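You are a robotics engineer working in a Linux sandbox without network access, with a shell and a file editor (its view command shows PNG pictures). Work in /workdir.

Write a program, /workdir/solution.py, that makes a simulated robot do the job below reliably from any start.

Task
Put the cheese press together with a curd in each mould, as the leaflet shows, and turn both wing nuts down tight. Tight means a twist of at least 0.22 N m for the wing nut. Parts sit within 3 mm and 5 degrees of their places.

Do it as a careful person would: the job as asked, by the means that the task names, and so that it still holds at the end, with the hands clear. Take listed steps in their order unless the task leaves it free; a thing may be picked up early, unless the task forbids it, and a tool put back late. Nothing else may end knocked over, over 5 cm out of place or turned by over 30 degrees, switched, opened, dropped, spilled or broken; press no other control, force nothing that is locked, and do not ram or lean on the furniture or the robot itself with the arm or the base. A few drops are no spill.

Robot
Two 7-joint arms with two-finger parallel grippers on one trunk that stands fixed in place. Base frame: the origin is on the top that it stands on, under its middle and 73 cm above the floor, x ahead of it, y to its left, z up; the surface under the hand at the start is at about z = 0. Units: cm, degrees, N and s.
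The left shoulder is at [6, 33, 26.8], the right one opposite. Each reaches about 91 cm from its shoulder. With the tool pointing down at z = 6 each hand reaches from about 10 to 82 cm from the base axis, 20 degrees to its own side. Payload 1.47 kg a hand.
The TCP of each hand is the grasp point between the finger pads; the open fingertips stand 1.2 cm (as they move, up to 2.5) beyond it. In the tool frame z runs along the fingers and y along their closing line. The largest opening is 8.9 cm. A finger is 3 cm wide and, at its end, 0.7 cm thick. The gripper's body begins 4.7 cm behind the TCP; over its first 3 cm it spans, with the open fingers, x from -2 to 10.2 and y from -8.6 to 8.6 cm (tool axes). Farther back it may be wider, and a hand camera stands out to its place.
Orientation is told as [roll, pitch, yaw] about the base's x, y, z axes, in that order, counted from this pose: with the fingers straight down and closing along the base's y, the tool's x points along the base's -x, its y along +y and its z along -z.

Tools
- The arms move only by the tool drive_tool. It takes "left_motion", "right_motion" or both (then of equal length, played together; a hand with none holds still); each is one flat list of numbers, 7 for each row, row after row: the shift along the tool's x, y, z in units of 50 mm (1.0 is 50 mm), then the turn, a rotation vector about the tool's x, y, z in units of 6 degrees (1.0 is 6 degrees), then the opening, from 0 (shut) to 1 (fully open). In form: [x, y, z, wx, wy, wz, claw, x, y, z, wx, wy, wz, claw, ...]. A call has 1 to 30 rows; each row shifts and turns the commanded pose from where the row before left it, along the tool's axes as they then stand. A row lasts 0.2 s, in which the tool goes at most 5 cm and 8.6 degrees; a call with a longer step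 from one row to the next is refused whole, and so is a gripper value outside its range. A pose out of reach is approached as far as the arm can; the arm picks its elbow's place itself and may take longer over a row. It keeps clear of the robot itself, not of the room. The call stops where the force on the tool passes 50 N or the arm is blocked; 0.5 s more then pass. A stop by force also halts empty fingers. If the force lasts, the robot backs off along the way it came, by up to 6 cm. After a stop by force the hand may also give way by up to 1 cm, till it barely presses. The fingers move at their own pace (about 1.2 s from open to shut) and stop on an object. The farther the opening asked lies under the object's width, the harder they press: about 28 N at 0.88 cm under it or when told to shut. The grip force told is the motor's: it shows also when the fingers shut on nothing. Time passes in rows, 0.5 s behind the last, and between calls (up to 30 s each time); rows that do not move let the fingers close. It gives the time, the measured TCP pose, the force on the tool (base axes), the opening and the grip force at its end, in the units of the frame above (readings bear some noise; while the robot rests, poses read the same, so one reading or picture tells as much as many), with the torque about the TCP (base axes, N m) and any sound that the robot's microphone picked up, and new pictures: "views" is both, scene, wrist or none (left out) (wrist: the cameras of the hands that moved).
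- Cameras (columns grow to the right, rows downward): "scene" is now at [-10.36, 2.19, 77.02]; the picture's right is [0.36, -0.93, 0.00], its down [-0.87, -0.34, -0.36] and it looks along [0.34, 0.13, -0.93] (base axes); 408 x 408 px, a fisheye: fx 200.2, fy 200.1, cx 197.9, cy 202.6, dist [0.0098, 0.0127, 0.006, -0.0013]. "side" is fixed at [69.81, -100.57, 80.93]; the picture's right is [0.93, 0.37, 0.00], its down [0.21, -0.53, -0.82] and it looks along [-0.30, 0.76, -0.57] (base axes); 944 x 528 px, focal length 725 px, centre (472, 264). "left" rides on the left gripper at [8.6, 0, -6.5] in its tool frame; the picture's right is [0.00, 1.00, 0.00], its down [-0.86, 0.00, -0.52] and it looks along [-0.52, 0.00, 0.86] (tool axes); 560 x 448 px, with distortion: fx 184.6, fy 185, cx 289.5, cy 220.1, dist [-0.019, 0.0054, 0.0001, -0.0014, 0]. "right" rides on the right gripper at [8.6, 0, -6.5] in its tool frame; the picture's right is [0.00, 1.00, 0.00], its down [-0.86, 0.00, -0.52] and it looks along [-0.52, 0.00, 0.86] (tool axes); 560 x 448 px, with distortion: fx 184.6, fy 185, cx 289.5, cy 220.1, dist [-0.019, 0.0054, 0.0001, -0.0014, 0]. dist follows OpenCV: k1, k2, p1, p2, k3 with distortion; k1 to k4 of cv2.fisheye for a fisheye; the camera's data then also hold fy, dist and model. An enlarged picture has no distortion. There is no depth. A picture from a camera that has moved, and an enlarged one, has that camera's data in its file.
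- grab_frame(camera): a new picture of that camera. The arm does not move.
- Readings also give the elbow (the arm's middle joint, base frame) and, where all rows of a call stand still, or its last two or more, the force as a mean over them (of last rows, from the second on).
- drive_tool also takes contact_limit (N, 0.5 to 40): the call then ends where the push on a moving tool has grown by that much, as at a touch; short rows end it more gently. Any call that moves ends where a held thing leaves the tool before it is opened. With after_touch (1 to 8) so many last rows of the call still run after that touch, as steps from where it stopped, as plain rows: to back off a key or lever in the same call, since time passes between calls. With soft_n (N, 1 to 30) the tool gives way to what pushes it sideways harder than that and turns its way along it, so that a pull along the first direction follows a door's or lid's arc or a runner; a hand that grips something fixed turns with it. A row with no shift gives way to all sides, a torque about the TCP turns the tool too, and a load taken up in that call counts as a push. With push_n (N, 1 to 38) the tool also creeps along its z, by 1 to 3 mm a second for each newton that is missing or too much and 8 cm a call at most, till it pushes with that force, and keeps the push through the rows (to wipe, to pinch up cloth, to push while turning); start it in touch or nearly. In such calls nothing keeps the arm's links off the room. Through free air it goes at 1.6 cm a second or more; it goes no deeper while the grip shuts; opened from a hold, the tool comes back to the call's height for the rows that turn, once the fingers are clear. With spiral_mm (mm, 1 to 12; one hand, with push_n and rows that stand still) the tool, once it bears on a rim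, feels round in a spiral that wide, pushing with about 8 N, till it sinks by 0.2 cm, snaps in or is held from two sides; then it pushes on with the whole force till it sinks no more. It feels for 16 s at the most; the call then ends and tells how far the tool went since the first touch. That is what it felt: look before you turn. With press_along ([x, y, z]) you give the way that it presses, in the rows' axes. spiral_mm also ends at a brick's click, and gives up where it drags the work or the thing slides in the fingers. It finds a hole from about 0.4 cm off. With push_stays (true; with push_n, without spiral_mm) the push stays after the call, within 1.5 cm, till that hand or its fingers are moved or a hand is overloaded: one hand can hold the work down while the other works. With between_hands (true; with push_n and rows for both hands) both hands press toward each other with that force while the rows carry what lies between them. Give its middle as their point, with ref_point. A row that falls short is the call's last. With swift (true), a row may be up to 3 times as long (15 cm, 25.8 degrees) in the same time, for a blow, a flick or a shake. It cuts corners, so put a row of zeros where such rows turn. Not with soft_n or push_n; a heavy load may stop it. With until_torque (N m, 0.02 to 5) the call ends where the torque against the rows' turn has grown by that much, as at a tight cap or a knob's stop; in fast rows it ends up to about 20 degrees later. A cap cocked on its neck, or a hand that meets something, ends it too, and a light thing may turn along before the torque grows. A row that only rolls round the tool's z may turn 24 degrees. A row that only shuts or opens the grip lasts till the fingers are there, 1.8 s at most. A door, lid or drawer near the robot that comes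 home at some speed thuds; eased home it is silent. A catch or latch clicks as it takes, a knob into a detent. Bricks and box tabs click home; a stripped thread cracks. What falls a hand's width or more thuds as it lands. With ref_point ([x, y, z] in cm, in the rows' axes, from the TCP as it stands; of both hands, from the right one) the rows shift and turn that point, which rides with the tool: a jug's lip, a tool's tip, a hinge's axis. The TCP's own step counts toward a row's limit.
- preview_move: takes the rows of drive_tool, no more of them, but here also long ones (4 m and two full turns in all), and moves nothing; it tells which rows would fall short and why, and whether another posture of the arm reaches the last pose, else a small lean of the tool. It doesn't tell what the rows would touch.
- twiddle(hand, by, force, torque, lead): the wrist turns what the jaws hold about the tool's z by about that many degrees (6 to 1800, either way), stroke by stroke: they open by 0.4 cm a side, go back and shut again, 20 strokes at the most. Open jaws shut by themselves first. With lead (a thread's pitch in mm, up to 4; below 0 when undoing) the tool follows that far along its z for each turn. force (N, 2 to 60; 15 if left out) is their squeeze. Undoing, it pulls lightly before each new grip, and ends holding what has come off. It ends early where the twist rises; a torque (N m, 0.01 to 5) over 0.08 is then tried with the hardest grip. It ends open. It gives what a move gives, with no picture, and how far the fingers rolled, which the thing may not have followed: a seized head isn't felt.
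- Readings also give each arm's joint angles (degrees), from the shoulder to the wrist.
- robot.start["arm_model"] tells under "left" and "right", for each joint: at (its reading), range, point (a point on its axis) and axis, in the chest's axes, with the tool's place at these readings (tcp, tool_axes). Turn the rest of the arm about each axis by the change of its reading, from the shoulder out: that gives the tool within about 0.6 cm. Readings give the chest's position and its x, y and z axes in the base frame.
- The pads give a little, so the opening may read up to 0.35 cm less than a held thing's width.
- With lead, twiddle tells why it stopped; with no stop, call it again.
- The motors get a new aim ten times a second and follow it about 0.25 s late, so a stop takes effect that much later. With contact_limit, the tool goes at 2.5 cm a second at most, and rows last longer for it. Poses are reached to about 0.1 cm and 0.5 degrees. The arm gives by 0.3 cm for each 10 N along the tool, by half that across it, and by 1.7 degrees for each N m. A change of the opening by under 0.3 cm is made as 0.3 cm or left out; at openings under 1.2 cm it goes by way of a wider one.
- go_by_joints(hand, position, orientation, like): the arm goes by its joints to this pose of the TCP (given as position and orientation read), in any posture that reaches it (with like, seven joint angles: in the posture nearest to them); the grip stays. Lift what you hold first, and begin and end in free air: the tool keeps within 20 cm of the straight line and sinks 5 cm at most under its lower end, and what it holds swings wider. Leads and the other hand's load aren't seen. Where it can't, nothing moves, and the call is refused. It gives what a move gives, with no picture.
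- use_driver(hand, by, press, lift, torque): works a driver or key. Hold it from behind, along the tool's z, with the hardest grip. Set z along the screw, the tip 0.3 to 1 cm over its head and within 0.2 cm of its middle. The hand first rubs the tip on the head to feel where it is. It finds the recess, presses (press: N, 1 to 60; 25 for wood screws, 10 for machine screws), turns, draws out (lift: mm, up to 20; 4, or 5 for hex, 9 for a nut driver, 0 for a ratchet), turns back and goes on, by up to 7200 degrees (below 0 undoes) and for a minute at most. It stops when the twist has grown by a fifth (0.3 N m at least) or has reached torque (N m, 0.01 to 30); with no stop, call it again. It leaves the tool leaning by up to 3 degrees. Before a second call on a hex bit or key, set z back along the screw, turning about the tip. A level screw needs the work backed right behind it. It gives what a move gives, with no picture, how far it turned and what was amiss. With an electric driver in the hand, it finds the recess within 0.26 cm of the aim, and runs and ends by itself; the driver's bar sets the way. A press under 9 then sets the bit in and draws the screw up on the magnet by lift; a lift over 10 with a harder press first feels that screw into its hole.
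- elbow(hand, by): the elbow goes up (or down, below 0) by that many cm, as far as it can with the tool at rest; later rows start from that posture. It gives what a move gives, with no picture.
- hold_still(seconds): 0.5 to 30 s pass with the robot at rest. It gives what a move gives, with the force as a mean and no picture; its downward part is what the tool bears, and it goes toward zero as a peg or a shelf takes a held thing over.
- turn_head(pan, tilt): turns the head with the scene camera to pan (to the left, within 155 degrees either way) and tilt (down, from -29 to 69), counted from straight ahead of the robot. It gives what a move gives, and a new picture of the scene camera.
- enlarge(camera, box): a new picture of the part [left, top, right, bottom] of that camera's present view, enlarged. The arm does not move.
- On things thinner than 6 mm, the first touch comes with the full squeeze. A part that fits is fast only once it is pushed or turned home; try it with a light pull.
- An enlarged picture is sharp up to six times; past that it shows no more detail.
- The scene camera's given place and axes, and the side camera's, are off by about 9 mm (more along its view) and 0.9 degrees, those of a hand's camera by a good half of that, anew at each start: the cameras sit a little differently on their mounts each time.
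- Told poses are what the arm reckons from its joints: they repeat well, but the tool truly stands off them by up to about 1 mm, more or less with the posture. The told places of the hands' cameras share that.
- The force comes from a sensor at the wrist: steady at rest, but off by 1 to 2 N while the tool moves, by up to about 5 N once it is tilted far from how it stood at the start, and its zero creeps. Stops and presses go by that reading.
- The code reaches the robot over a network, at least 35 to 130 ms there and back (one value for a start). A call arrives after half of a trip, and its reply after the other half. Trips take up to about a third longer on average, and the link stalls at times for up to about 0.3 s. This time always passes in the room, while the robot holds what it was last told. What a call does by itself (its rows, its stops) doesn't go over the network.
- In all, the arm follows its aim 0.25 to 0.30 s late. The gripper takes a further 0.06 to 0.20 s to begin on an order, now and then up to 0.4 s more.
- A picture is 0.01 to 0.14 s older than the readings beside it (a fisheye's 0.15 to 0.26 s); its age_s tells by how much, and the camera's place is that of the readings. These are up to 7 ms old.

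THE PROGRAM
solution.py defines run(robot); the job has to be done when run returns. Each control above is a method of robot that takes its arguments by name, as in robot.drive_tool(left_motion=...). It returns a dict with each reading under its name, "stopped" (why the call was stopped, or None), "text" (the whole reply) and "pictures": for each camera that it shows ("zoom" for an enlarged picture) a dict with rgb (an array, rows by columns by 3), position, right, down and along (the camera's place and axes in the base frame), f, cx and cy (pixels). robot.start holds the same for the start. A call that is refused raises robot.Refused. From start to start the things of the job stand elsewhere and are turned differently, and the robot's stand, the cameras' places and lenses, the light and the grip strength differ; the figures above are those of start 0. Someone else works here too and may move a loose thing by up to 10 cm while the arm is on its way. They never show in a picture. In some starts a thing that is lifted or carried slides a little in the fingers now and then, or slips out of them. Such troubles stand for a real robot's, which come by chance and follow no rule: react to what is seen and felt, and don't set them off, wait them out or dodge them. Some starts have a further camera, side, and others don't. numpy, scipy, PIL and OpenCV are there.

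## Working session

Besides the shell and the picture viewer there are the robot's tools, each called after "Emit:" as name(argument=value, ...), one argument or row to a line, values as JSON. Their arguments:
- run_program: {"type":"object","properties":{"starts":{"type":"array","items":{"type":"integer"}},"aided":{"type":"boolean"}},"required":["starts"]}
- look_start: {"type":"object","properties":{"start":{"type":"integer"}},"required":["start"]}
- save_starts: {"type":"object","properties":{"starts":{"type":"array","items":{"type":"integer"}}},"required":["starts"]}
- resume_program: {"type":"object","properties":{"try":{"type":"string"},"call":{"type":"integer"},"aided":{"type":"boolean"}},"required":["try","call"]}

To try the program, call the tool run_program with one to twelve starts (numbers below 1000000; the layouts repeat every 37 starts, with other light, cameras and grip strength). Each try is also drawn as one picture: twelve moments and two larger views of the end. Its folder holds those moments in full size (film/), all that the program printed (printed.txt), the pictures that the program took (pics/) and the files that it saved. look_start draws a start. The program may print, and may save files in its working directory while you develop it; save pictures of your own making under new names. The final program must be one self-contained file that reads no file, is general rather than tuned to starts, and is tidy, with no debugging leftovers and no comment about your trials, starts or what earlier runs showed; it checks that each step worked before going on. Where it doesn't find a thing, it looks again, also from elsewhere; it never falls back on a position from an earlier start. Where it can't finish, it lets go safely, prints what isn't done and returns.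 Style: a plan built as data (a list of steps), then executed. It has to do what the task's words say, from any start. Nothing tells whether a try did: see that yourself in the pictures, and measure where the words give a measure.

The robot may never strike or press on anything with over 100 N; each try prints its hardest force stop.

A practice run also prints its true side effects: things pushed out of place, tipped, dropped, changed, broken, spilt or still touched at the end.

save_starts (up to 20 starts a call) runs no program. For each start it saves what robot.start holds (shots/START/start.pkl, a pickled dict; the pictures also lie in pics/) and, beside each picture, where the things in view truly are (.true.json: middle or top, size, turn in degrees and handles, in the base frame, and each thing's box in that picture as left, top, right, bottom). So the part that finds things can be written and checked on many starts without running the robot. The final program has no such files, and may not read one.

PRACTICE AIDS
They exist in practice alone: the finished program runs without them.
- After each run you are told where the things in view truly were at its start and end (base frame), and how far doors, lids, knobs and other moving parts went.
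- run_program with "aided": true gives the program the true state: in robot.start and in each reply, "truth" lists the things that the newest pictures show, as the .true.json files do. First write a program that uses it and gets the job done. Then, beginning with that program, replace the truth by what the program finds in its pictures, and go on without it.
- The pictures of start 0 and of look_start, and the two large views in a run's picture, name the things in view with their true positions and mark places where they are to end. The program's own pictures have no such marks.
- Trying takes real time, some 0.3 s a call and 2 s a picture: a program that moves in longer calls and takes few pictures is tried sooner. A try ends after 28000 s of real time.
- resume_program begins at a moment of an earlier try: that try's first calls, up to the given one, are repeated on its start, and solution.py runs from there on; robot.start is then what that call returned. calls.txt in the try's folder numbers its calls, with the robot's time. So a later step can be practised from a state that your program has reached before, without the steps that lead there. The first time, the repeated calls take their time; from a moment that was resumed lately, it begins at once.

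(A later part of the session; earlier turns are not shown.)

```bash
cd /workdir && cat src/g_work.py
```

```text
# ---------------------------------------------------------------- the work

@dataclass(frozen=True)
class Place:
    """Put a part on another one. x and z are its seat in that one's frame; it first meets something entry above."""
    name: str
    kind: Kind
    onto: str
    x: float
    z: float
    entry: float


@dataclass(frozen=True)
class Screw:
    """Turn a wing nut down until it takes a twist (N m)."""
    name: str
    nut: str
    twist: float


def levelled(frame, height):
    return pose((*frame[:2, 3], height), turn(Z * heading(frame[:3, 0])))


def sits(step, seat, frame):
    """Whether a part in this pose is down in its seat."""
    offset = np.abs(carry(inverse(seat), frame[:3, 3])[:2]).max()
    askew = 0 if step.kind.round or step.kind is NUT else abs(wrap(2 * heading(seat[:3, :3].T @ frame[:3, 0])) / 2)
    corners = step.kind.shape.corners
    height = np.abs((carry(frame, corners) - carry(seat, corners))[:, 2]).max()
    return max(0.8 * offset, height) < min(0.55, 0.6 * step.entry) and max(lean(frame), askew) < 7


class Worker:
    def __init__(self, robot):
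        self.link = Link(robot)
        self.arms = [Arm(self.link, name) for name in ("left", "right")]
        self.bench = None
        self.built = {}
        self.held = None
        self.failed = []        # (arm, tool pose) of the grasps that the hand did not get to

    # ------------------------------------------------------------ getting about

    def travel(self, arm, end):
        """Goes up, across at the lowest height that clears everything, and down."""
        other = self.arms[arm is self.arms[0]]
        if arm.aim is not end and not np.allclose(end, arm.rest):
            self.park(other)
        _, points, room = hand_model(round(arm.claw, 1))
        obstacles = [Thing(IDLE_HAND, pose(other.aim[:3, 3])), *self.bench.besides()]
        if self.held:
            shape = self.held.thing.kind.shape
            load = carry(self.held.hold, np.r_[shape.corners, shape.points])
            points, room = np.r_[points, load], np.r_[room, np.full(len(load), 0.3)]
            obstacles.remove(self.held.thing)
        far = np.linalg.norm(end[:2, 3] - arm.aim[:2, 3]) > 12
        height = min(arm.aim[2, 3], end[2, 3])
        while height < 48:
            up, over = (raised(frame, max(0, height - frame[2, 3])) for frame in (arm.aim, end))
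            swept = np.array([carry(frame, points) for frame in [up, *arm.between(up, over, 3, 10)]])
            if (not far or swept[..., 2].min() > 9) and self.bench.gap(swept, room, obstacles) > 1.5:
                if arm.reaches(up, over, end):
                    arm.move(up, over, end)
                    return
                height += 6
            height += 2
        raise Trouble(f"the {arm.name} hand has no free way")

    def park(self, arm):
        if np.linalg.norm(arm.aim[:3, 3] - arm.rest[:3, 3]) > 3:
            arm.claw = FULL_OPENING
            try:
                self.travel(arm, arm.rest)
            except Trouble:
                arm.untangle()
            if abs(arm.read("joint angles")[2]) > 35:
                arm.untangle()

    def nearest_arm(self, place):
        return min(self.arms, key=lambda arm: np.linalg.norm(place - arm.shoulder))

    # ------------------------------------------------------------ looking

    def look_round(self, arm, target, twists, distance=42):
        """Pictures of a place from several sides."""
        views, arm.claw = [], FULL_OPENING
        for number, twist in enumerate(twists):
            bearing = heading(target - arm.shoulder) + 180 + twist * arm.side
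            for down in (52, 62, 72, 85)[2 * (number % 2):]:
                station = arm.viewpoint(target, bearing, down, distance)
                try:
                    if arm.may_reach(station):
                        self.travel(arm, station)
                        views.append(arm.picture(carry(station @ CAMERA, [(-0.76, -1, 1), (0.76, 0.18, 1)])))
                        break
                except Trouble:
                    continue
        return views

    def find_the_mat(self):
        for arm in self.arms:
            arm.move(raised(arm.aim, max(0, 34 - arm.aim[2, 3])))
        for arm in self.arms:
            arm.untangle()
        views = []
        for arm, x, y in [(arm, x, y) for x, y in ((35, 15), (25, 45), (45, 0)) for arm in self.arms]:
            station = arm.viewpoint(np.array([x, y * arm.side, 0]), 180, 85, 55, above=20)
            if arm.reaches(station):
                arm.move(station)
                views.append(arm.picture(carry(station @ CAMERA, [(-1.5, -1.2, 1), (1.5, 0.2, 1)])))
                mat = find_mat(views)
                if mat is not None and arm is self.arms[0]:
                    return mat
                arm.move(arm.rest)
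                if mat is not None:
                    return mat
        raise Trouble("the mat is not to be seen")

    def survey(self):
        """Looks over the whole table: each arm at its own end of the mat and at the middle."""
        views = []
        for arm in self.arms:
            middle = self.bench.mat.pose[:3, 3] + [-2, 0, 2]
            end = middle + self.bench.mat.pose[:3, 0] * 29 * arm.side
            views += self.look_round(arm, end, (-140, -70, 0, 70, 140)) + self.look_round(arm, middle, (140, 50, -50, -140))
        return views

    def get_bearings(self):
        """Finds the mat, the base and the parts, and learns how the cameras sit."""
        self.bench = bench = Bench(self.find_the_mat())
        bench.things = [Thing(Kind("unknown", Shape([slab(50, 25, 20)])), bench.mat.pose)]
        views = self.survey()
        bench.things = []
        own = {arm: [view for view in views if view.side == arm.side] for arm in self.arms}
        for arm in self.arms:
            arm.correction = calibrate(own[arm])
            for view in own[arm]:
                view.correct(arm.correction)
        self.update(views, bench.mat.pose[:3, 3], (22, 22), (BASE,))
        if not bench.things:
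            raise Trouble("the base is not to be seen")
        base = bench.things[0]
        # Seen from above, a camera's height on its mount stays in doubt. The base, flat on the mat, settles it.
        for arm in self.arms:
            seen = fit_edges(BASE.shape, base.pose, own[arm], play=(1, 1, 1, 0.05, 0.05, 2)).pose
            note("level", arm.name, seen[:3, 3], arm.correction[:3, 3])  # dev
            arm.correction = inverse(CAMERA) @ pose(Z * np.clip(seen[2, 3] - MAT_TOP, -0.6, 0.6)) @ CAMERA @ arm.correction
            for view in own[arm]:
                view.correct(arm.correction)
        base.pose = fit_edges(BASE.shape, pose((*base.pose[:2, 3], MAT_TOP), turn(Z * heading(base.pose[:3, 0]))), views,
                              play=(1, 1, 0.001, 0.001, 0.001, 2)).pose
        base.placed, self.built["base"] = True, base
        bench.mat.pose[:] = fit_edges(MAT.shape, bench.mat.pose, views, as_obstacles([base]),
                                      play=(2, 2, 0.001, 0.001, 0.001, 2), reach=2).pose
        self.update(views, bench.mat.pose[:3, 3] - 4 * X, (30, 57))

    def update(self, views, middle, half, kinds=PARTS, top=10):
        """Checks the things in a region against new pictures, and searches it for the missing ones."""
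        bench = self.bench
        for thing in [thing for thing in bench.things if thing.kind is not BASE]:
            if (np.abs(thing.middle - middle)[:2] < half).all() and len(best_views(views, thing.middle)) > 1:
                fit = examine(thing.kind, thing.pose, views, bench.besides(thing), reach=0.4)
                note("  recheck", thing.kind.name, thing.placed, fit.support, fit.colour, fit.count)  # dev
                if fit.count > 40 and fit.trust < (0.25 if thing.placed else 0.5):
                    self.forget(thing)
                elif fit.trust > 0.5 and not thing.placed:
                    thing.pose = tidy(thing.kind, fit.pose, bench.mat)
        missing = {kind: kind.count - sum(thing.kind is kind for thing in bench.things) for kind in kinds}
        missing = {kind: count for kind, count in missing.items() if count > 0}
        if missing and views:
            hull = Hull(views, [*(middle[:2] - half), 0.2], [*(middle[:2] + half), top],
                        {kind.colour for kind in missing}, bench.besides())
            for kind, count in missing.items():
                bench.things += detect(kind, count, hull, views, bench.mat, bench.besides())
        note("things", [(t.kind.name, t.middle.round(1).tolist(), round(lean(t.pose))) for t in bench.things if not t.placed])  # dev

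    def forget(self, thing):
        self.bench.things = [other for other in self.bench.things if other is not thing]
        self.built = {name: other for name, other in self.built.items() if other is not thing}

    def search(self, place, kind):
        """Looks round a place for a thing that is not where it was, and failing that everywhere."""
        def complete():
            return sum(thing.kind is kind for thing in self.bench.things) == kind.count

        target = np.array([*place[:2], 3])
        self.update(self.look_round(self.nearest_arm(target), target, (-130, -45, 45, 130)), target, (24, 24), top=24)
        if not complete():
            self.update(self.survey(), self.bench.mat.pose[:3, 3] - 4 * X, (38, 64), top=14)

    def close_look(self, arm, *things, margin=1.5):
        """A picture of some (shape, pose) pairs."""
        corners = np.vstack([carry(frame, shape.corners) for shape, frame in things])
        return arm.picture(np.vstack([corners + margin * axis for axis in (X, Y, -X, -Y)]))

    def refit(self, thing, view, play, reach=0.4):
        fit = examine(thing.kind, thing.pose, [view], self.bench.besides(thing), play=play, reach=reach)
        note("refit", thing.kind.name, differences(np.array([thing.pose, fit.pose]))[0], fit.support, fit.colour, fit.count)  # dev
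        SHOW(view, thing.kind, fit.pose)  # dev
        return fit

    def inspect(self, arm, thing):
        """Measures a loose thing from close by."""
        sway = 0.01 if lean(thing.pose) < 0.01 else 9
        view = self.close_look(arm, (thing.kind.shape, thing.pose))
        fit = self.refit(thing, view, (0.5, 0.5, 0.05, sway, sway, 5), 0.6)
        if fit.close_trust < 0.5:
            self.forget(thing)
            raise Lost(f"the {thing.kind.name} is no longer where it was", thing)
        thing.pose = tidy(thing.kind, fit.pose, self.bench.mat)

    # ------------------------------------------------------------ taking and putting

    def choose(self, things, goal):
        """The best grasp for any of these things that an arm can carry through, or None."""
        streams = [grasps(self.bench, self.arms, thing, goal) for thing in things]
        untried = (grasp for grasp in heapq.merge(*streams, key=lambda grasp: grasp.cost)
                   if not any(arm is grasp.arm and alike(tool, grasp.tool, 1.5, 25) for arm, tool in self.failed))
        for grasp in itertools.islice(untried, 14):
            take, put = grasp.tool, goal.pose @ grasp.put @ inverse(grasp.hold)
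            self.park(self.arms[grasp.arm is self.arms[0]])
            if grasp.arm.reaches(backed(take, STANDOFF), take, raised(take, 12), raised(put, goal.rise), put):
                note("grasp", grasp.arm.name, grasp.thing.kind.name, grasp.cost, grasp.arm.coordinates(take), grasp.arm.coordinates(put), grasp.hold[:3, 3], grasp.opening, grasp.drop)  # dev
                return grasp
        return None

    def take(self, grasp):
        arm, thing, width, planned = grasp.arm, grasp.thing, grasp.pinch.width, grasp.tool
        arm.claw = FULL_OPENING
        self.failed.append((arm, planned))
        self.travel(arm, backed(planned, STANDOFF))
        self.failed.pop()
        self.inspect(arm, thing)
        tool = grasp.tool
        if not alike(tool, planned, 0.7, 30) or self.bench.hand_gap([raised(tool, 0.12)], grasp.opening, self.bench.besides(thing)) < -0.1:
            raise Trouble(f"the {thing.kind.name} has shifted")
        arm.claw = grasp.opening
        arm.move(backed(tool, STANDOFF - 2), backed(tool, 6), step=0.8)
        touched = arm.move(tool, step=0.5, contact_limit=7)
        if touched and np.linalg.norm(arm.aim[:3, 3] - tool[:3, 3]) > 0.35:
            self.failed.append((arm, tool))
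            arm.move(backed(arm.aim, STANDOFF), step=2)
            raise Lost(f"the fingers met something beside the {thing.kind.name}", thing)
        arm.grip(width - grasp.pinch.squeeze)
        note("gripped", touched, arm.read("opening"), arm.read("finger_force"), arm.read("force"), arm.read("moment"))  # dev
        if not self.holding(grasp):
            arm.grip(grasp.opening)
            arm.move(backed(arm.aim, STANDOFF), step=2)
            raise Lost(f"the fingers missed the {thing.kind.name}", thing)
        rolled = inverse(unrolling(thing.pose, grasp.pinch.askew))
        self.held, grasp.hold, grasp.put = grasp, grasp.hold @ rolled, grasp.put @ rolled
        arm.move(raised(arm.aim, 1.5), step=0.6)
        arm.move(raised(arm.aim, 4), step=2)
        self.check_hold(self.close_look(arm, (thing.kind.shape, arm.pose @ grasp.hold)))

    def holding(self, grasp):
        """Whether the fingers press on something of the right width."""
        opening, pinch = grasp.arm.read("opening"), grasp.pinch
        return max(0.12, pinch.width - 0.95) < opening < pinch.width + 0.5 and grasp.arm.read("finger_force") > 1

    def check_hold(self, view):
        """Measures how the part sits between the fingers now."""
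        grasp = self.held
        kind, tool = grasp.thing.kind, view.tool
        kind = replace(kind, shape=kind.squeezed or kind.shape)
        pinch = pose(tool[:3, :3].T @ (carry(tool @ grasp.hold, grasp.pinch.middle) - tool[:3, 3]))
        sag = 4 * np.sign(carry(grasp.hold, kind.shape.middle)[1] - pinch[1, 3]) * (abs(grasp.pinch.middle[1]) > 1)
        slips = [(0, 0), (0.4, 0), (0, 10), (0, -10), (0.9, 0), (0.4, 22), (0.4, -22), (0, 40), (0, -40)]
        best, to_beat = None, 0.45
        for (slide, angle), droop in itertools.product(slips, {0, sag}):
            guess = tool @ pose(Z * slide) @ pinch @ spin((droop, angle, 0)) @ inverse(pinch) @ grasp.hold
            fit = examine(kind, guess, [view], self.bench.besides(grasp.thing), axes=tool[:3, :3],
                          play=(0.2, 0.1, 0.1, 0.7 + abs(sag), 3, 1), reach=0.4)
            note("hold", slide, droop, angle, differences(np.array([pinch, inverse(tool) @ fit.pose @ inverse(grasp.hold) @ pinch]))[0], fit.support, fit.colour, fit.count, grasp.arm.read("opening"), grasp.arm.read("finger_force"))  # dev
            if fit.close_trust > to_beat:
                best, to_beat = fit.pose, fit.close_trust + 0.06
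            if to_beat > 0.7:
                break
        SHOW(view, kind, tool @ grasp.hold if best is None else best)  # dev
        if best is None or not self.holding(grasp):
            raise Trouble(f"the {kind.name} is not as it should be between the fingers")
        grasp.hold = inverse(tool) @ best

    def let_go(self, arm):
        """Opens the fingers and rises clear of the part."""
        grasp, self.held = self.held, None
        arm.grip(grasp.pinch.width + 2 * RELEASE_SLACK)
        finger_under_it = abs(arm.aim[2, 1]) > 0.15
        arm.move(backed(arm.aim, 3) if finger_under_it else raised(arm.aim, 3), step=1)
        arm.move(raised(arm.aim, 6), step=3)

    def lower(self, arm, end, entry, firm):
        """Goes straight down to a pose, slowly where the part enters and where it lands. Returns what is left."""
        height = arm.aim[2, 3] - end[2, 3]
        frames = [arm.aim]
        while height > -0.3 * firm + 1e-6:
            gentle = -0.5 < height - entry < 0.8 or height < 0.8
            height = max(height - (0.18 if gentle else 0.5), -0.3 * firm)
            frames.append(raised(end, height))
        touched = arm.follow(frames, contact_limit=6)
        left = arm.pose[2, 3] - end[2, 3]
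        note("lower", touched, left, arm.read("force"), arm.read("moment"))  # dev
        return left

    def feel_in(self, arm):
        """Feels round in a spiral until the part sinks into its place."""
        self.link.call("drive_tool", **arm.rows([arm.aim] * 3, arm.claw), push_n=3, spiral_mm=4,
                       press_along=(-arm.aim[2, :3]).tolist())
        note("spiral", arm.pose[:3, 3] - arm.aim[:3, 3], self.link.reply["stopped"])  # dev
        arm.aim = arm.pose

    def seat(self, step):
        return self.built[step.onto].pose @ pose((step.x, 0, step.z))

    def measure_place(self, step, view, play):
        """Corrects the pose of what a part is to go onto, as this arm sees it from here."""
        parent = self.built[step.onto]
        fit = self.refit(parent, view, (play, play, 0.04, 0.01, 0.01, 0.3))
        if fit.count > 40 and fit.support < 0.35:
            raise Lost(f"the place for {step.name} is not as it should be", parent)
        if fit.support > 0.55:
            parent.pose = levelled(fit.pose, parent.pose[2, 3])

    def sight(self, step, grasp):
        """Measures a part's place with the hand still empty, for the part will hide it."""
        arm, seat = grasp.arm, self.seat(step)
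        arm.claw = FULL_OPENING
        with contextlib.suppress(Trouble):
            self.travel(arm, raised(seat @ grasp.put @ inverse(grasp.hold), step.entry + (12 if step.x == 0 else 4)))
            self.measure_place(step, self.close_look(arm, (step.kind.shape, raised(seat, step.entry - 2)), margin=3), 0.3)

    def line_up(self, step):
        """Brings the held part over its place, measuring both in one picture. Returns the tool's pose there."""
        grasp = self.held
        arm, shape = grasp.arm, step.kind.shape

        def tool():
            return self.seat(step) @ grasp.put @ inverse(grasp.hold)

        self.travel(arm, raised(tool(), step.entry + HOVER))
        for _ in range(3):
            mouth = raised(self.seat(step), step.entry - 2)
            view = self.close_look(arm, (shape, arm.pose @ grasp.hold), (shape, mouth), margin=2.5)
            self.check_hold(view)
            grasp.thing.pose = view.tool @ grasp.hold
            self.measure_place(step, view, 0.15)
            hover = raised(tool(), step.entry + HOVER)
            if alike(hover, view.tool, 0.3, 2):
                break
            arm.move(hover, step=0.5)
        arm.move(raised(tool(), step.entry + 1.2), step=0.8)
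        return tool()

    def insert(self, step):
        grasp = self.held
        arm = grasp.arm
        for _ in range(3):
            end = raised(self.line_up(step), grasp.drop)
            entry = step.entry - grasp.drop
            left = self.lower(arm, end, entry, grasp.drop == 0)
            for _ in range(2):
                if left > 0.3:
                    self.feel_in(arm)
                    left = self.lower(arm, pose((*arm.aim[:2, 3], end[2, 3]), arm.aim[:3, :3]), entry, grasp.drop == 0)
            if left <= 0.3:
                return
            arm.move(raised(arm.aim, entry + 2 - left), step=1.5)
        raise Trouble(f"{step.name} does not go into its place")

    def can_stand(self, thing, frame, spot):
        """Whether the nearest hand could stand a thing up on a spot, if it lay in this pose."""
        arm, present, thing.pose = self.nearest_arm(spot[:3, 3]), thing.pose, frame
        found = any(grasps(self.bench, [arm], thing, standing(thing.kind, spot)))
        thing.pose = present
        return found

    def waypoints(self, spots):
        """(thing, goal) pairs that would lay a thing on a free spot so that it can be stood up, or else
        set a nut there so that it rolls flat."""
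        for (thing, spot), aside in itertools.product(spots, (45, -45, 0, 90, -90)):
            laid = on_its_side(thing.kind, spot, heading(self.nearest_arm(spot[:3, 3]).shoulder - spot[:3, 3]) + aside)
            if thing.kind.shape.reach < 6 and self.can_stand(thing, laid @ PRESSED_OVER if thing.kind is NUT and PRESS else laid, spot):
                yield thing, Goal(laid, drop=0.3)
        for roll, (thing, spot), bearing in itertools.product((35, -35, 55, -55), spots, (180, 90, -90, 0)):
            if thing.kind is NUT and abs(thing.pose[2, 0]) > 0.4:
                yield thing, Goal(on_its_side(NUT, spot, bearing, roll), drop=0.3)

    def shift(self, thing, goal):
        """Moves a thing to a goal on the mat, if a hand can."""
        grasp = self.choose([thing], goal)
        if grasp:
            self.take(grasp)
            self.put_down(goal.pose @ grasp.put, grasp.drop)
            if abs(goal.pose[2, 0]) > 0.4:
                self.forget(thing)
                self.search(thing.middle, thing.kind)
        return grasp is not None

    def rearrange(self, things, seat):
        """Makes one of these things easier to take, for no hand can bring any to its seat as it is."""
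        spots = [(thing, spot) for thing in things
                 for spot in self.bench.free_spots(thing, (seat[:3, 3] + 3 * thing.middle) / 4)]
        if not (any(self.shift(thing, standing(thing.kind, spot)) for thing, spot in spots)
                or PRESS and any(self.press_over(thing, spot) for thing, spot in spots if thing.kind is NUT)
                or any(self.shift(thing, goal) for thing, goal in self.waypoints(spots))):
            self.failed.clear()
            raise Trouble(f"no hand can take a {things[0].kind.name}")

    def press_over(self, nut, spot):
        """Presses a lying nut over onto both its wings, if it can then be stood up on the spot."""
        arm, opening = self.nearest_arm(nut.middle), 2.8

        def tool(about):
            over_wings = pose((0, fingertip(opening) - 0.36, 3.3), np.array([Z, X, -Y]).T * [-1, 1, 1])
            return laid_level(nut.pose) @ over_wings @ spin(Z * about)

        about = min((0, 180), key=lambda about: posture_cost(arm, tool(about)))
        if not (abs(lean(nut.pose) - 90) < 12 and floor_under(self.bench.mat, nut.middle + circle(4, 0)).all()
                and self.bench.hand_gap([tool(about)], opening, self.bench.besides(nut)) > 0.3
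                and self.can_stand(nut, laid_level(nut.pose) @ PRESSED_OVER, spot)):
            return False
        arm.claw = FULL_OPENING
        self.travel(arm, backed(tool(about), STANDOFF))
        self.inspect(arm, nut)
        arm.claw = opening
        arm.move(backed(tool(about), STANDOFF - 2), backed(tool(about), 2.5), step=0.8)
        touched = arm.move(tool(about), step=0.2, contact_limit=5)
        note("pressed", touched, (arm.pose - tool(about))[2, 3], arm.read("force"))  # dev
        arm.move(raised(arm.aim, 1), step=0.25)
        arm.claw = FULL_OPENING
        arm.move(raised(arm.aim, 7), step=1.5)
        nut.pose = laid_level(nut.pose) @ PRESSED_OVER
        self.inspect(arm, nut)
        return True

    def put_down(self, spot, drop):
        grasp = self.held
        arm, thing = grasp.arm, grasp.thing
        self.travel(arm, raised(spot @ inverse(grasp.hold), 4))
        with contextlib.suppress(Trouble):
            self.check_hold(self.close_look(arm, (thing.kind.shape, arm.pose @ grasp.hold)))
        end = raised(spot @ inverse(grasp.hold), drop)
        arm.move(raised(end, 3), step=1)
        self.lower(arm, end, 0, drop == 0)
        thing.pose = spot if lean(spot) > 45 else levelled(spot, MAT_TOP)
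        self.let_go(arm)

    def confirm(self, step, arm, thing):
        """Looks whether a part sits in its place, and if so counts the step as done."""
        seat = thing.pose
        view = self.close_look(arm, (step.kind.shape, seat))
        seated = self.refit(thing, view, (0.2, 0.2, 0.03, 0.1, 0.1, 2))
        free = self.refit(thing, view, (0.4, 0.4, 0.4, 4, 4, 3), 0.6)
        if max(seated.close_trust, free.close_trust) < 0.5:
            self.forget(thing)
            raise Lost(f"{step.name} is not to be seen in its place", thing)
        thing.pose = free.pose if free.support > seated.support + 0.08 else seated.pose
        if not sits(step, seat, thing.pose):
            raise Trouble(f"{step.name} does not sit in its place")
        thing.pose = levelled(thing.pose, seat[2, 3])
        thing.placed, self.built[step.name] = True, thing

    def place(self, step):
        seat = self.seat(step)
        for _ in range(5):
            things = self.bench.loose(step.kind)
            if not things:
                raise Lost(f"no {step.kind.name} is to be seen", Thing(step.kind, seat))
            grasp = self.choose(things, Goal(seat, step.entry + HOVER, step.kind.drop, 3 if step.kind is NUT else 62))
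            if grasp:
                break
            self.rearrange(things, seat)
        else:
            raise Trouble(f"no grasp brings a {step.kind.name} to its place")
        if step.onto == "base":
            self.sight(step, grasp)
        self.take(grasp)
        self.insert(step)
        grasp.thing.pose = self.seat(step) @ grasp.put
        self.let_go(grasp.arm)
        self.confirm(step, grasp.arm, grasp.thing)

    # ------------------------------------------------------------ turning the nuts

    def watch(self, arm, nut):
        """How a nut stands on its rod, as seen from where the hand is."""
        fit = self.refit(nut, self.close_look(arm, (NUT.shape, nut.pose)), (0.3, 0.3, 0.2, 0.01, 0.01, 10))
        if fit.close_trust < 0.5:
            raise Lost("a wing nut is not to be seen on its rod", nut)
        return levelled(fit.pose, fit.pose[2, 3])

    def wing_grip(self, arm, nut):
        """The tool pose for a nut's wing tips that leaves the wrist the most room for a stroke."""
        return min((nut.pose @ spin(Z * angle) @ holds(NUT)[0][2] for angle in (0, 180)),
                   key=lambda tool: abs(wrap(arm.coordinates(tool)[5] - 30)))

    def stroke(self, arm, nut, limit, step):
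        """Turns a nut by its wing tips, for up to about half a turn. Returns the twist that it took at the end."""
        span = WING_TIPS.width
        arm.roll(arm.coordinates(arm.aim)[5] - arm.coordinates(self.wing_grip(arm, nut))[5])
        before = self.watch(arm, nut)
        nut.pose = pose((*(nut.pose[:2, 3] + before[:2, 3]) / 2, before[2, 3]), before[:3, :3])
        arm.move(self.wing_grip(arm, nut), step=1)
        arm.grip(span - 1)
        if abs(arm.read("opening") - span) > 0.4:
            raise Trouble("the fingers missed the tips of a wing nut")
        start, unloaded = arm.pose, arm.read("moment")[2]
        arm.move(raised(arm.aim, -0.1))
        stopped = arm.roll(arm.coordinates(arm.aim)[5] + 90, step, until_torque=limit)
        self.link.call("hold_still", seconds=0.6)
        twist = arm.read("moment")[2] - unloaded
        note("stroke", stopped, twist, arm.coordinates(start)[5], arm.coordinates(arm.pose)[5], arm.read("force"), arm.read("moment"), arm.read("opening"))  # dev
        nut.pose = pose(nut.pose[:3, 3], arm.pose[:3, :3] @ start[:3, :3].T @ nut.pose[:3, :3])
        arm.grip(span + 1.2)
        nut.pose = self.watch(arm, nut)
        note("nut", before[:3, 3], nut.pose[:3, 3], wrap(heading(before[:3, 0]) - heading(nut.pose[:3, 0])))  # dev
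        return twist

    # ------------------------------------------------------------ recovering

    def unload(self):
        """Sets what is in the hand down on a free spot."""
        grasp = self.held
        arm, thing = grasp.arm, grasp.thing
        for spot in self.bench.free_spots(thing, arm.aim[:3, 3]):
            ways = ways_to_put(self.bench, [arm], thing, grasp.pinch, inverse(grasp.hold), Goal(spot, drop=0.9))[arm]
            for _, put, drop in sorted(ways, key=lambda way: way[0])[:2]:
                with contextlib.suppress(Trouble):
                    return self.put_down(spot @ put, drop)
                if not (self.held and self.holding(grasp)):
                    return
        arm.move(raised(arm.aim, -arm.aim[2, 3]), step=0.5, contact_limit=6)
        thing.pose = arm.pose @ grasp.hold
        self.let_go(arm)

    def recover(self, trouble):
        """Empties the hand, and looks again where things may have changed."""
        self.link.call("hold_still", seconds=1.0)
        grasp = self.held
        if grasp and self.holding(grasp):
            self.unload()
        if self.held:
            grasp.thing.pose, self.held = grasp.arm.pose @ grasp.hold, None
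            self.forget(grasp.thing)
            trouble = Lost(f"the {grasp.thing.kind.name} has fallen", grasp.thing)
            grasp.arm.move(raised(grasp.arm.aim, 6), step=2)
        if isinstance(trouble, Lost):
            self.search(trouble.place, trouble.kind)

    def adopt(self, steps):
        """Counts a step as done if a part that fell has come to rest in its place."""
        for step in steps:
            if step.name not in self.built and step.onto in self.built:
                seat = self.seat(step)
                for thing in self.bench.loose(step.kind):
                    if step.name not in self.built and sits(step, seat, thing.pose):
                        thing.pose = levelled(thing.pose, seat[2, 3])
                        thing.placed, self.built[step.name] = True, thing
```

```bash
cd /workdir && cat src/a_geometry.py src/b_kit.py
```

```text
"""Puts the cheese press together as its leaflet shows and turns both wing nuts down tight.

Units are cm, degrees and N. A pose is a 4 x 4 matrix in the robot's base frame.
"""
import contextlib
import functools
import heapq
import itertools
from dataclasses import dataclass, replace

import cv2
import numpy as np
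from scipy import ndimage
from scipy.optimize import least_squares
from scipy.spatial import ConvexHull
from scipy.spatial.distance import cdist
from scipy.spatial.transform import Rotation

# ---------------------------------------------------------------- geometry

X, Y, Z = np.eye(3)


def turn(vector):
    """Rotation matrix (or matrices) of a rotation vector in degrees."""
    return Rotation.from_rotvec(vector, degrees=True).as_matrix()


def turn_vector(matrix):
    return Rotation.from_matrix(matrix).as_rotvec(degrees=True)


def pose(place=(0, 0, 0), axes=np.eye(3)):
    result = np.eye(4)
    result[:3, :3], result[:3, 3] = axes, place
    return result


def spin(vector):
    return pose(axes=turn(vector))


def inverse(frame):
    return pose(-frame[:3, :3].T @ frame[:3, 3], frame[:3, :3].T)


def carry(frame, points):
    return np.asarray(points) @ frame[:3, :3].T + frame[:3, 3]


def unit(vectors):
    return vectors / np.maximum(np.linalg.norm(vectors, axis=-1, keepdims=True), 1e-12)


def wrap(angle):
    return (angle + 180) % 360 - 180


def heading(vector):
    return np.degrees(np.arctan2(vector[1], vector[0]))


def swing(start, end):
    """Rotation vector of the shortest turn that takes one direction to another."""
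    axis = np.cross(start, end)
    return unit(axis) * np.degrees(np.arctan2(np.linalg.norm(axis), np.dot(start, end)))


def lean(frame):
    """Angle between a frame's z and the vertical."""
    return np.degrees(np.arccos(np.clip(frame[2, 2], -1, 1)))


def differences(frames):
    """Shift and turn from each pose to the next, in the axes of the former."""
    steps = np.linalg.inv(frames[:-1]) @ frames[1:]
    return np.c_[steps[:, :3, 3], turn_vector(steps[:, :3, :3])]


def alike(first, second, distance, angle):
    miss = differences(np.array([first, second]))[0]
    return np.linalg.norm(miss[:3]) < distance and np.linalg.norm(miss[3:]) < angle


class Convex:
    """The convex hull of some corners, less some convex holes."""

    def __init__(self, corners, holes=()):
        self.corners, self.holes = np.asarray(corners, float), holes
        planes = np.unique(ConvexHull(self.corners).equations.round(6), axis=0)
        self.normals, self.offsets = planes[:, :3].T, planes[:, 3]

    def distance(self, points):
        gap = (points @ self.normals + self.offsets).max(-1)
        for hole in self.holes:
            gap = np.maximum(gap, -hole.distance(points))
        return gap

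    def span(self, points, rays, grow):
        """How far along each ray it enters and leaves the hull."""
        height = points @ self.normals + self.offsets - grow
        slope = rays @ self.normals
        slope[np.abs(slope) < 1e-9] = 1e-9
        crossing = -height / slope
        return (np.maximum(np.where(slope < 0, crossing, -1e9).max(1), 0),
                np.minimum(np.where(slope > 0, crossing, 1e9).min(1), 1))

    def hides(self, points, eye, grow):
        rays = eye - points
        enter, leave = self.span(points, rays, grow)
        hidden = leave > enter
        for hole in self.holes:
            hole_enter, hole_leave = hole.span(points, rays, -grow)
            hidden &= (hole_enter > enter) | (hole_leave < leave)
        return hidden


def box(xs, ys, zs, holes=()):
    return Convex(list(itertools.product(xs, ys, zs)), holes)


def circle(radius, z, x=0.0, count=24):
    angle = np.arange(count + 1) * 2 * np.pi / count
    return np.c_[x + radius * np.cos(angle), radius * np.sin(angle), np.full(count + 1, z)]


def drum(radius, low, high, x=0.0, holes=()):
    return Convex(np.r_[circle(radius, low, x), circle(radius, high, x)], holes)


def rectangle(half_x, half_y, z, x=0.0):
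    return np.array([[x + a * half_x, b * half_y, z] for a, b in ((1, 1), (-1, 1), (-1, -1), (1, -1), (1, 1))])


class Shape:
    """A rigid thing: its solids, and the edges that show in a picture.

    paths are polylines, rings are (radius, z, x) and walls are upright cylinders (radius, low, high, x).
    """

    def __init__(self, solids, paths=(), rings=(), walls=(), step=0.5):
        self.solids, self.step = solids, step
        points, tangents, radii = [np.zeros((0, 3))], [np.zeros((0, 3))], []

        def add_line(start, end, radius):
            count = max(1, round(np.linalg.norm(end - start) / step))
            points.append(start + np.outer((np.arange(count) + 0.5) / count, end - start))
            tangents.append(np.tile(unit(end - start), (count, 1)))
            radii.extend([radius] * count)

        for path in paths:
            for start, end in zip(path, path[1:]):
                add_line(start, end, 0)
        for radius, z, x in rings:
            ring = circle(radius, z, x, max(16, round(2 * np.pi * radius / step)))[:-1]
            points.append(ring)
            tangents.append(unit(np.cross(Z, ring - x * X)))
            radii.extend([0] * len(ring))
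        for radius, low, high, x in walls:
            for side in (-1, 1):
                add_line(np.array([x, 0, low]), np.array([x, 0, high]), side * radius)
        self.points, self.tangents, self.radii = np.vstack(points), np.vstack(tangents), np.array(radii)
        self.corners = np.vstack([solid.corners for solid in solids])
        self.middle = (self.corners.min(0) + self.corners.max(0)) / 2
        self.reach = np.linalg.norm(self.corners - self.middle, axis=1).max()

    def outline(self, eye):
        """The edge points, with those of the walls put on their silhouettes as seen from eye."""
        toward = (eye - self.points) * [1, 1, 0]
        share = np.clip(self.radii / np.maximum(np.linalg.norm(toward, axis=1), 1e-6), -1, 1)[:, None]
        toward = unit(toward)
        return self.points + self.radii[:, None] * (share * toward + np.sqrt(1 - share ** 2) * np.cross(Z, toward))

    def distance(self, points):
        return np.min([solid.distance(points) for solid in self.solids], axis=0)

    def hides(self, points, eye, grow):
        return np.any([solid.hides(points, eye, grow) for solid in self.solids], axis=0)

    def layer(self, inner, outer, count):
        """Points that lie between two distances from the surface."""
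        low, high = self.corners.min(0) - outer, self.corners.max(0) + outer
        points = np.random.default_rng(0).uniform(low, high, (60000, 3))
        gap = self.distance(points)
        return points[(gap > inner) & (gap < outer)][:count]

    def probes(self):
        """A few points within the shape, a few just outside it, and a few on its edges."""
        edges = self.points[self.radii == 0]
        return self.layer(-1.0, -0.03, 90), self.layer(0.5, 1.1, 90), edges[::max(1, len(edges) // 50)]


# ---------------------------------------------------------------- the kit and the hand
# A part's origin is the middle of its underside; its x runs along its length.

RODS, MOULDS = (-14.2, 14.2), (0.0, -6.7, 6.7)
BASE_TOP, RECESS_FLOOR, ROD_TOP = 2.55, 2.1, 18.45
PLAIN_TIP = 1.1         # how far a nut slides onto a rod before the thread takes it
LEAD = 0.125            # how far it goes down in one turn
FLOOR = 0.4             # thickness of the pan's and the moulds' floors
MAT_HALF, MAT_TOP = (43, 16), 1.0
DOWN = np.diag([-1.0, 1.0, -1.0])
FULL_OPENING = 8.9


def slab(half_x, half_y, height, holes=()):
    return box((-half_x, half_x), (-half_y, half_y), (0, height), holes)


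def base_shape():
    recess = box((-11.9, 11.9), (-5.17, 5.17), (RECESS_FLOOR, 4))
    return Shape([slab(16.5, 6.5, BASE_TOP, [recess]), *(drum(0.4, BASE_TOP, ROD_TOP - 0.1, x) for x in RODS)],
                 [rectangle(16.5, 6.5, BASE_TOP), rectangle(16.5, 6.5, 0), rectangle(11.9, 5.17, BASE_TOP)],
                 [(radius, z, x) for x in RODS for radius, z in ((0.3, ROD_TOP), (0.4, ROD_TOP - 0.15))],
                 [(0.4, 8, ROD_TOP - 0.15, x) for x in RODS])


def pan_shape():
    return Shape([slab(11.75, 5, 2, [box((-11.45, 11.45), (-4.7, 4.7), (FLOOR, 3))])],
                 [rectangle(11.75, 5, 2), rectangle(11.75, 5, 0), rectangle(11.45, 4.7, 2)])


def holder_shape():
    tabs = (-10.68, 10.68)
    return Shape([slab(11.25, 4.5, 1, [drum(3, -1, 2, x) for x in MOULDS]),
                  *(box((x - 0.45, x + 0.45), (-2.5, 2.5), (1, 3.4)) for x in tabs)],
                 [rectangle(11.25, 4.5, 1), rectangle(11.25, 4.5, 0), *(rectangle(0.4, 2.45, 3.3, x) for x in tabs)],
                 [(3, z, x) for x in MOULDS for z in (0, 1)])


def bar_shape(half_width, height, holes):
    return Shape([slab(16, half_width, height, [drum(radius, -1, height + 1, x) for radius, x in holes])],
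                 [rectangle(16, half_width, z) for z in (0, height)],
                 [(radius, z, x) for radius, x in holes for z in (0, height)])


def tube_shape(radius, bore, height, floor=-1.0, step=0.4):
    rings = [(radius, 0, 0), (radius, height, 0), (bore, height, 0)] + [(bore, 0, 0)] * (floor < 0)
    return Shape([drum(radius, 0, height, 0, [drum(bore, floor, height + 1)])], [], rings,
                 [(radius, 0, height, 0)], step)


def curd_shape(flattened=1.0):
    rings = [circle(radius, z, count=32) * [1, flattened, 1] for radius, z in ((2, 0.02), (2.35, 0.4), (2.35, 3.8), (2, 4.18))]
    return Shape([Convex(np.vstack(rings))], rings, [], [(2.35 * flattened, 0.4, 3.8, 0)], 0.4)


def plunger_shape():
    return Shape([drum(2.45, 0, 1.4), Convex(np.r_[circle(0.8, 1.4), circle(0.8, 6.8), circle(0.5, 7.2)])], [],
                 [(2.45, 0.1, 0), (2.45, 1.4, 0), (0.8, 6.8, 0), (0.5, 7.2, 0)],
                 [(2.45, 0.1, 1.4, 0), (0.8, 2.2, 6.8, 0)], 0.4)


def nut_shape():
    wing = np.array([(0.75, 0.24), (1.81, 0.52), (2.3, 1.32), (2.2, 2.2), (1.51, 2.28), (0.75, 1.28)])
    faces = [[np.c_[side * wing[:, 0], np.full(6, y), wing[:, 1]] for y in (-0.13, 0.13)] for side in (-1, 1)]
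    return Shape([drum(0.86, 0, 1.23, 0, [drum(0.41, -1, 2)]), *(Convex(np.vstack(pair)) for pair in faces)],
                 faces[0] + faces[1], [(radius, z, 0) for radius in (0.86, 0.41) for z in (0, 1.23)],
                 [(0.86, 0, 1.23, 0)], 0.2)


@dataclass(frozen=True)
class Pinch:
    """A place to take a part by. Unless frame turns it, the hand comes from above and closes along the part's y."""
    middle: tuple
    width: float
    depths: tuple                       # how far past the middle the fingertips may go, best first
    pitches: tuple = (0,)               # how far the hand may lean about the closing line
    frame: tuple = (0, 0, 0)
    squeeze: float = 1.0                # how far under the width the fingers are told to close
    aside: float = 0.95                 # how far off the pads' middle a leaning hand may take it
    askew: float = 0.0                  # how far a lying part may be rolled out of line with the fingers


@dataclass(frozen=True, eq=False)
class Kind:
    name: str
    shape: Shape
    colour: str = ""
    count: int = 1
    pinches: tuple = ()
    round: bool = False                 # the same however it is turned about its z
    flips: bool = False                 # the same upside down
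    drop: float = 0.0                   # how far above its seat it may be let go
    squeezed: Shape = None              # its shape between the fingers, if it is soft


ANY_PITCH = (0, 15, 30, 45, 57)
LENGTHWISE, ENDWISE = (0, 0, 90), (90, 0, 0)
MAT = Kind("mat", Shape([slab(*MAT_HALF, MAT_TOP)], [rectangle(*MAT_HALF, MAT_TOP)], step=1.0))
BASE = Kind("base", base_shape(), "brown")
PAN = Kind("pan", pan_shape(), "blue", 1, (Pinch((0, 4.85, 1.4), 0.3, (0.75, 0.4)),), drop=0.4)
HOLDER = Kind("mould holder", holder_shape(), "pale", 1,
              (Pinch((0, 0, 0.6), 8.0, (0.3,), frame=LENGTHWISE), Pinch((3.35, 0, 0.6), 1.3, (0.3,), frame=LENGTHWISE)))
MOULD = Kind("mould", tube_shape(2.9, 2.6, 6.5, FLOOR), "grey", 3,
             (Pinch((0, 0, 4.8), 5.8, (1.2, 0.5), ANY_PITCH), Pinch((0, 0, 2.5), 5.8, (0.8,), (90, 135))), True)
CURD = Kind("curd", curd_shape(), "cream", 3, (Pinch((0, 0, 3.2), 4.7, (0.5,), ANY_PITCH, squeeze=0.65),),
            True, True, 3.9, curd_shape(0.91))
PLUNGER = Kind("plunger", plunger_shape(), "pale", 3, (Pinch((0, 0, 5.5), 1.6, (1.0, 0.4), ANY_PITCH),), True)
SPACER = Kind("spacer", tube_shape(1.0, 0.45, 8), "red", 2,
              (Pinch((0, 0, 7), 2.0, (0.9, 0.3), ANY_PITCH), Pinch((0, 0, 4.5), 2.0, (0.7, 0.3), (33, 45, 57, 90))),
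              True, True, 3.6)
GUIDE_BAR = Kind("guide bar", bar_shape(2.0, 1.4, [(0.47, x) for x in RODS] + [(0.95, x) for x in MOULDS]), "pale", 1,
                 (Pinch((0, 0, 0.7), 4.0, (0.45, 0.0, -0.2)),), flips=True)
PRESS_BAR = Kind("press bar", bar_shape(1.6, 1.8, [(0.47, x) for x in RODS]), "dark", 1,
                 (Pinch((0, 0, 0.9), 3.2, (0.6, 0.1, -0.2)),), flips=True)
WASHER = Kind("washer", tube_shape(1.4, 0.45, 0.5, step=0.25), "grey", 2,
              (Pinch((0, 0, 0.25), 2.8, (0.5, 0.13), (0, 15)),), True, True, 0.9)
WING_TIPS = Pinch((0, 0, 1.4), 4.6, (0.9, 0.6), (0, 90, 135), LENGTHWISE)
NUT = Kind("wing nut", nut_shape(), "brass", 2,
           (WING_TIPS, Pinch((0, 0, 1.35), 4.6, (0.4, 0.3), (63,), LENGTHWISE, aside=1.1),
            Pinch((0, 0, 1.14), 2.28, (0.72, 0.55), (0,), ENDWISE, askew=21),
            Pinch((1.75, 0, 1.4), 0.3, (0.7,), (33, 45, 57, 90)),
            Pinch((0, 0, 1.4), 4.6, (0.62, 0.55, 0.4), (32,), LENGTHWISE, askew=21)))
# A lying nut rolls onto one wing. Pressed over the rim of its hub, it rests level on both, and can be stood up:
# from a tilt that a hand can give it, it rocks upright.
PRESSED_OVER = pose((0, -0.86, 1.23)) @ spin(X * 34) @ pose((0, 0.86, -1.23))
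TILTED = pose((0, -0.86, 0)) @ spin(X * 28) @ pose((0, 0.86, 0))
PARTS = (PAN, HOLDER, GUIDE_BAR, PRESS_BAR, MOULD, CURD, PLUNGER, SPACER, NUT, WASHER)

# To keep clear of: the robot's columns, the idle hand, and the leaflet on its stand (in the mat's frame).
COLUMN = Kind("column", Shape([drum(6.8, 0, 22)]))
IDLE_HAND = Kind("hand", Shape([drum(12, -3, 35)]))
LEAFLET = Kind("leaflet", Shape([Convex([(x, y, z) for x in (-20, 24) for y, z in ((-17.3, 0), (-40, 0), (-32.7, 27))])]))

CAMERA = pose((8.6, 0, -6.5), turn(Y * -31.13) @ turn(Z * 90))


def fingertip(opening):
    """How far beyond the TCP the fingers end; they swing on links."""
    return np.sqrt(5.5 ** 2 - (opening / 2 - 0.9) ** 2) - 3.0


def block_surface(near, far, step):
    """Points all over the block between two rectangles (x from, x to, y from, y to, z)."""
    sizes = np.maximum(near[1] - near[0], far[1] - far[0]), max(near[3] - near[2], far[3] - far[2]), near[4] - far[4]
    grid = np.array(list(itertools.product(*(np.linspace(0, 1, 1 + int(np.ceil(size / step))) for size in sizes))))
    u, v, w = grid[((grid == 0) | (grid == 1)).any(1)].T
    x0, x1, y0, y1, z = (np.outer(1 - w, near) + np.outer(w, far)).T
    return np.c_[x0 + u * (x1 - x0), y0 + v * (y1 - y0), z]


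@functools.cache
def hand_model(opening):
    """The gripper in its tool frame: its shape, points on it, and the room that each point needs."""
    pad, tip = opening / 2, fingertip(opening)
    elbow = 4.8 + 0.85 * pad
    finger = [((-1.5, 1.5, pad, pad + 0.65, tip), (-1.5, 1.5, pad, pad + 0.65, tip - 3.8), 0.5, 0.0),
              ((-1, 1, pad, pad + 1.25, tip - 1.4), (-1.3, 1.3, pad, pad + 1.6, tip - 4.3), 0.7, 0.1),
              ((-0.8, 0.8, pad, pad + 2, tip - 4), (-0.8, 0.8, 2, elbow, -6), 0.7, 0.3),
              ((-0.8, 0.8, 4, elbow, -6), (-0.8, 0.8, 4, 5, -9), 0.7, 0.3)]
    blocks = [(block_surface(near, far, step) * [1, side, 1], room) for near, far, step, room in finger
              for side in (-1, 1)]
    blocks += [(block_surface(near, far, 0.9), 0.4) for near, far in (
        ((-2, 2.7, -5.1, 5.1, -4.7), (-3.75, 3.75, -5.1, 5.1, -15)),
        ((-5.5, -3, -1.6, 1.6, -7.5), (-5.5, -3, -1.6, 1.6, -11.5)))]
    shape = Shape([Convex(points) for points, _ in blocks])
    blocks += [(block_surface((7.2, 10.9, -1.5, 1.5, -5.4), (3, 10.9, -1.5, 1.5, -12), 0.9), 0.4),
               (np.outer(np.arange(-18, -29, -2), Z), 5.5)]
    return shape, np.vstack([points for points, _ in blocks]), np.concatenate([[room] * len(p) for p, room in blocks])
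```

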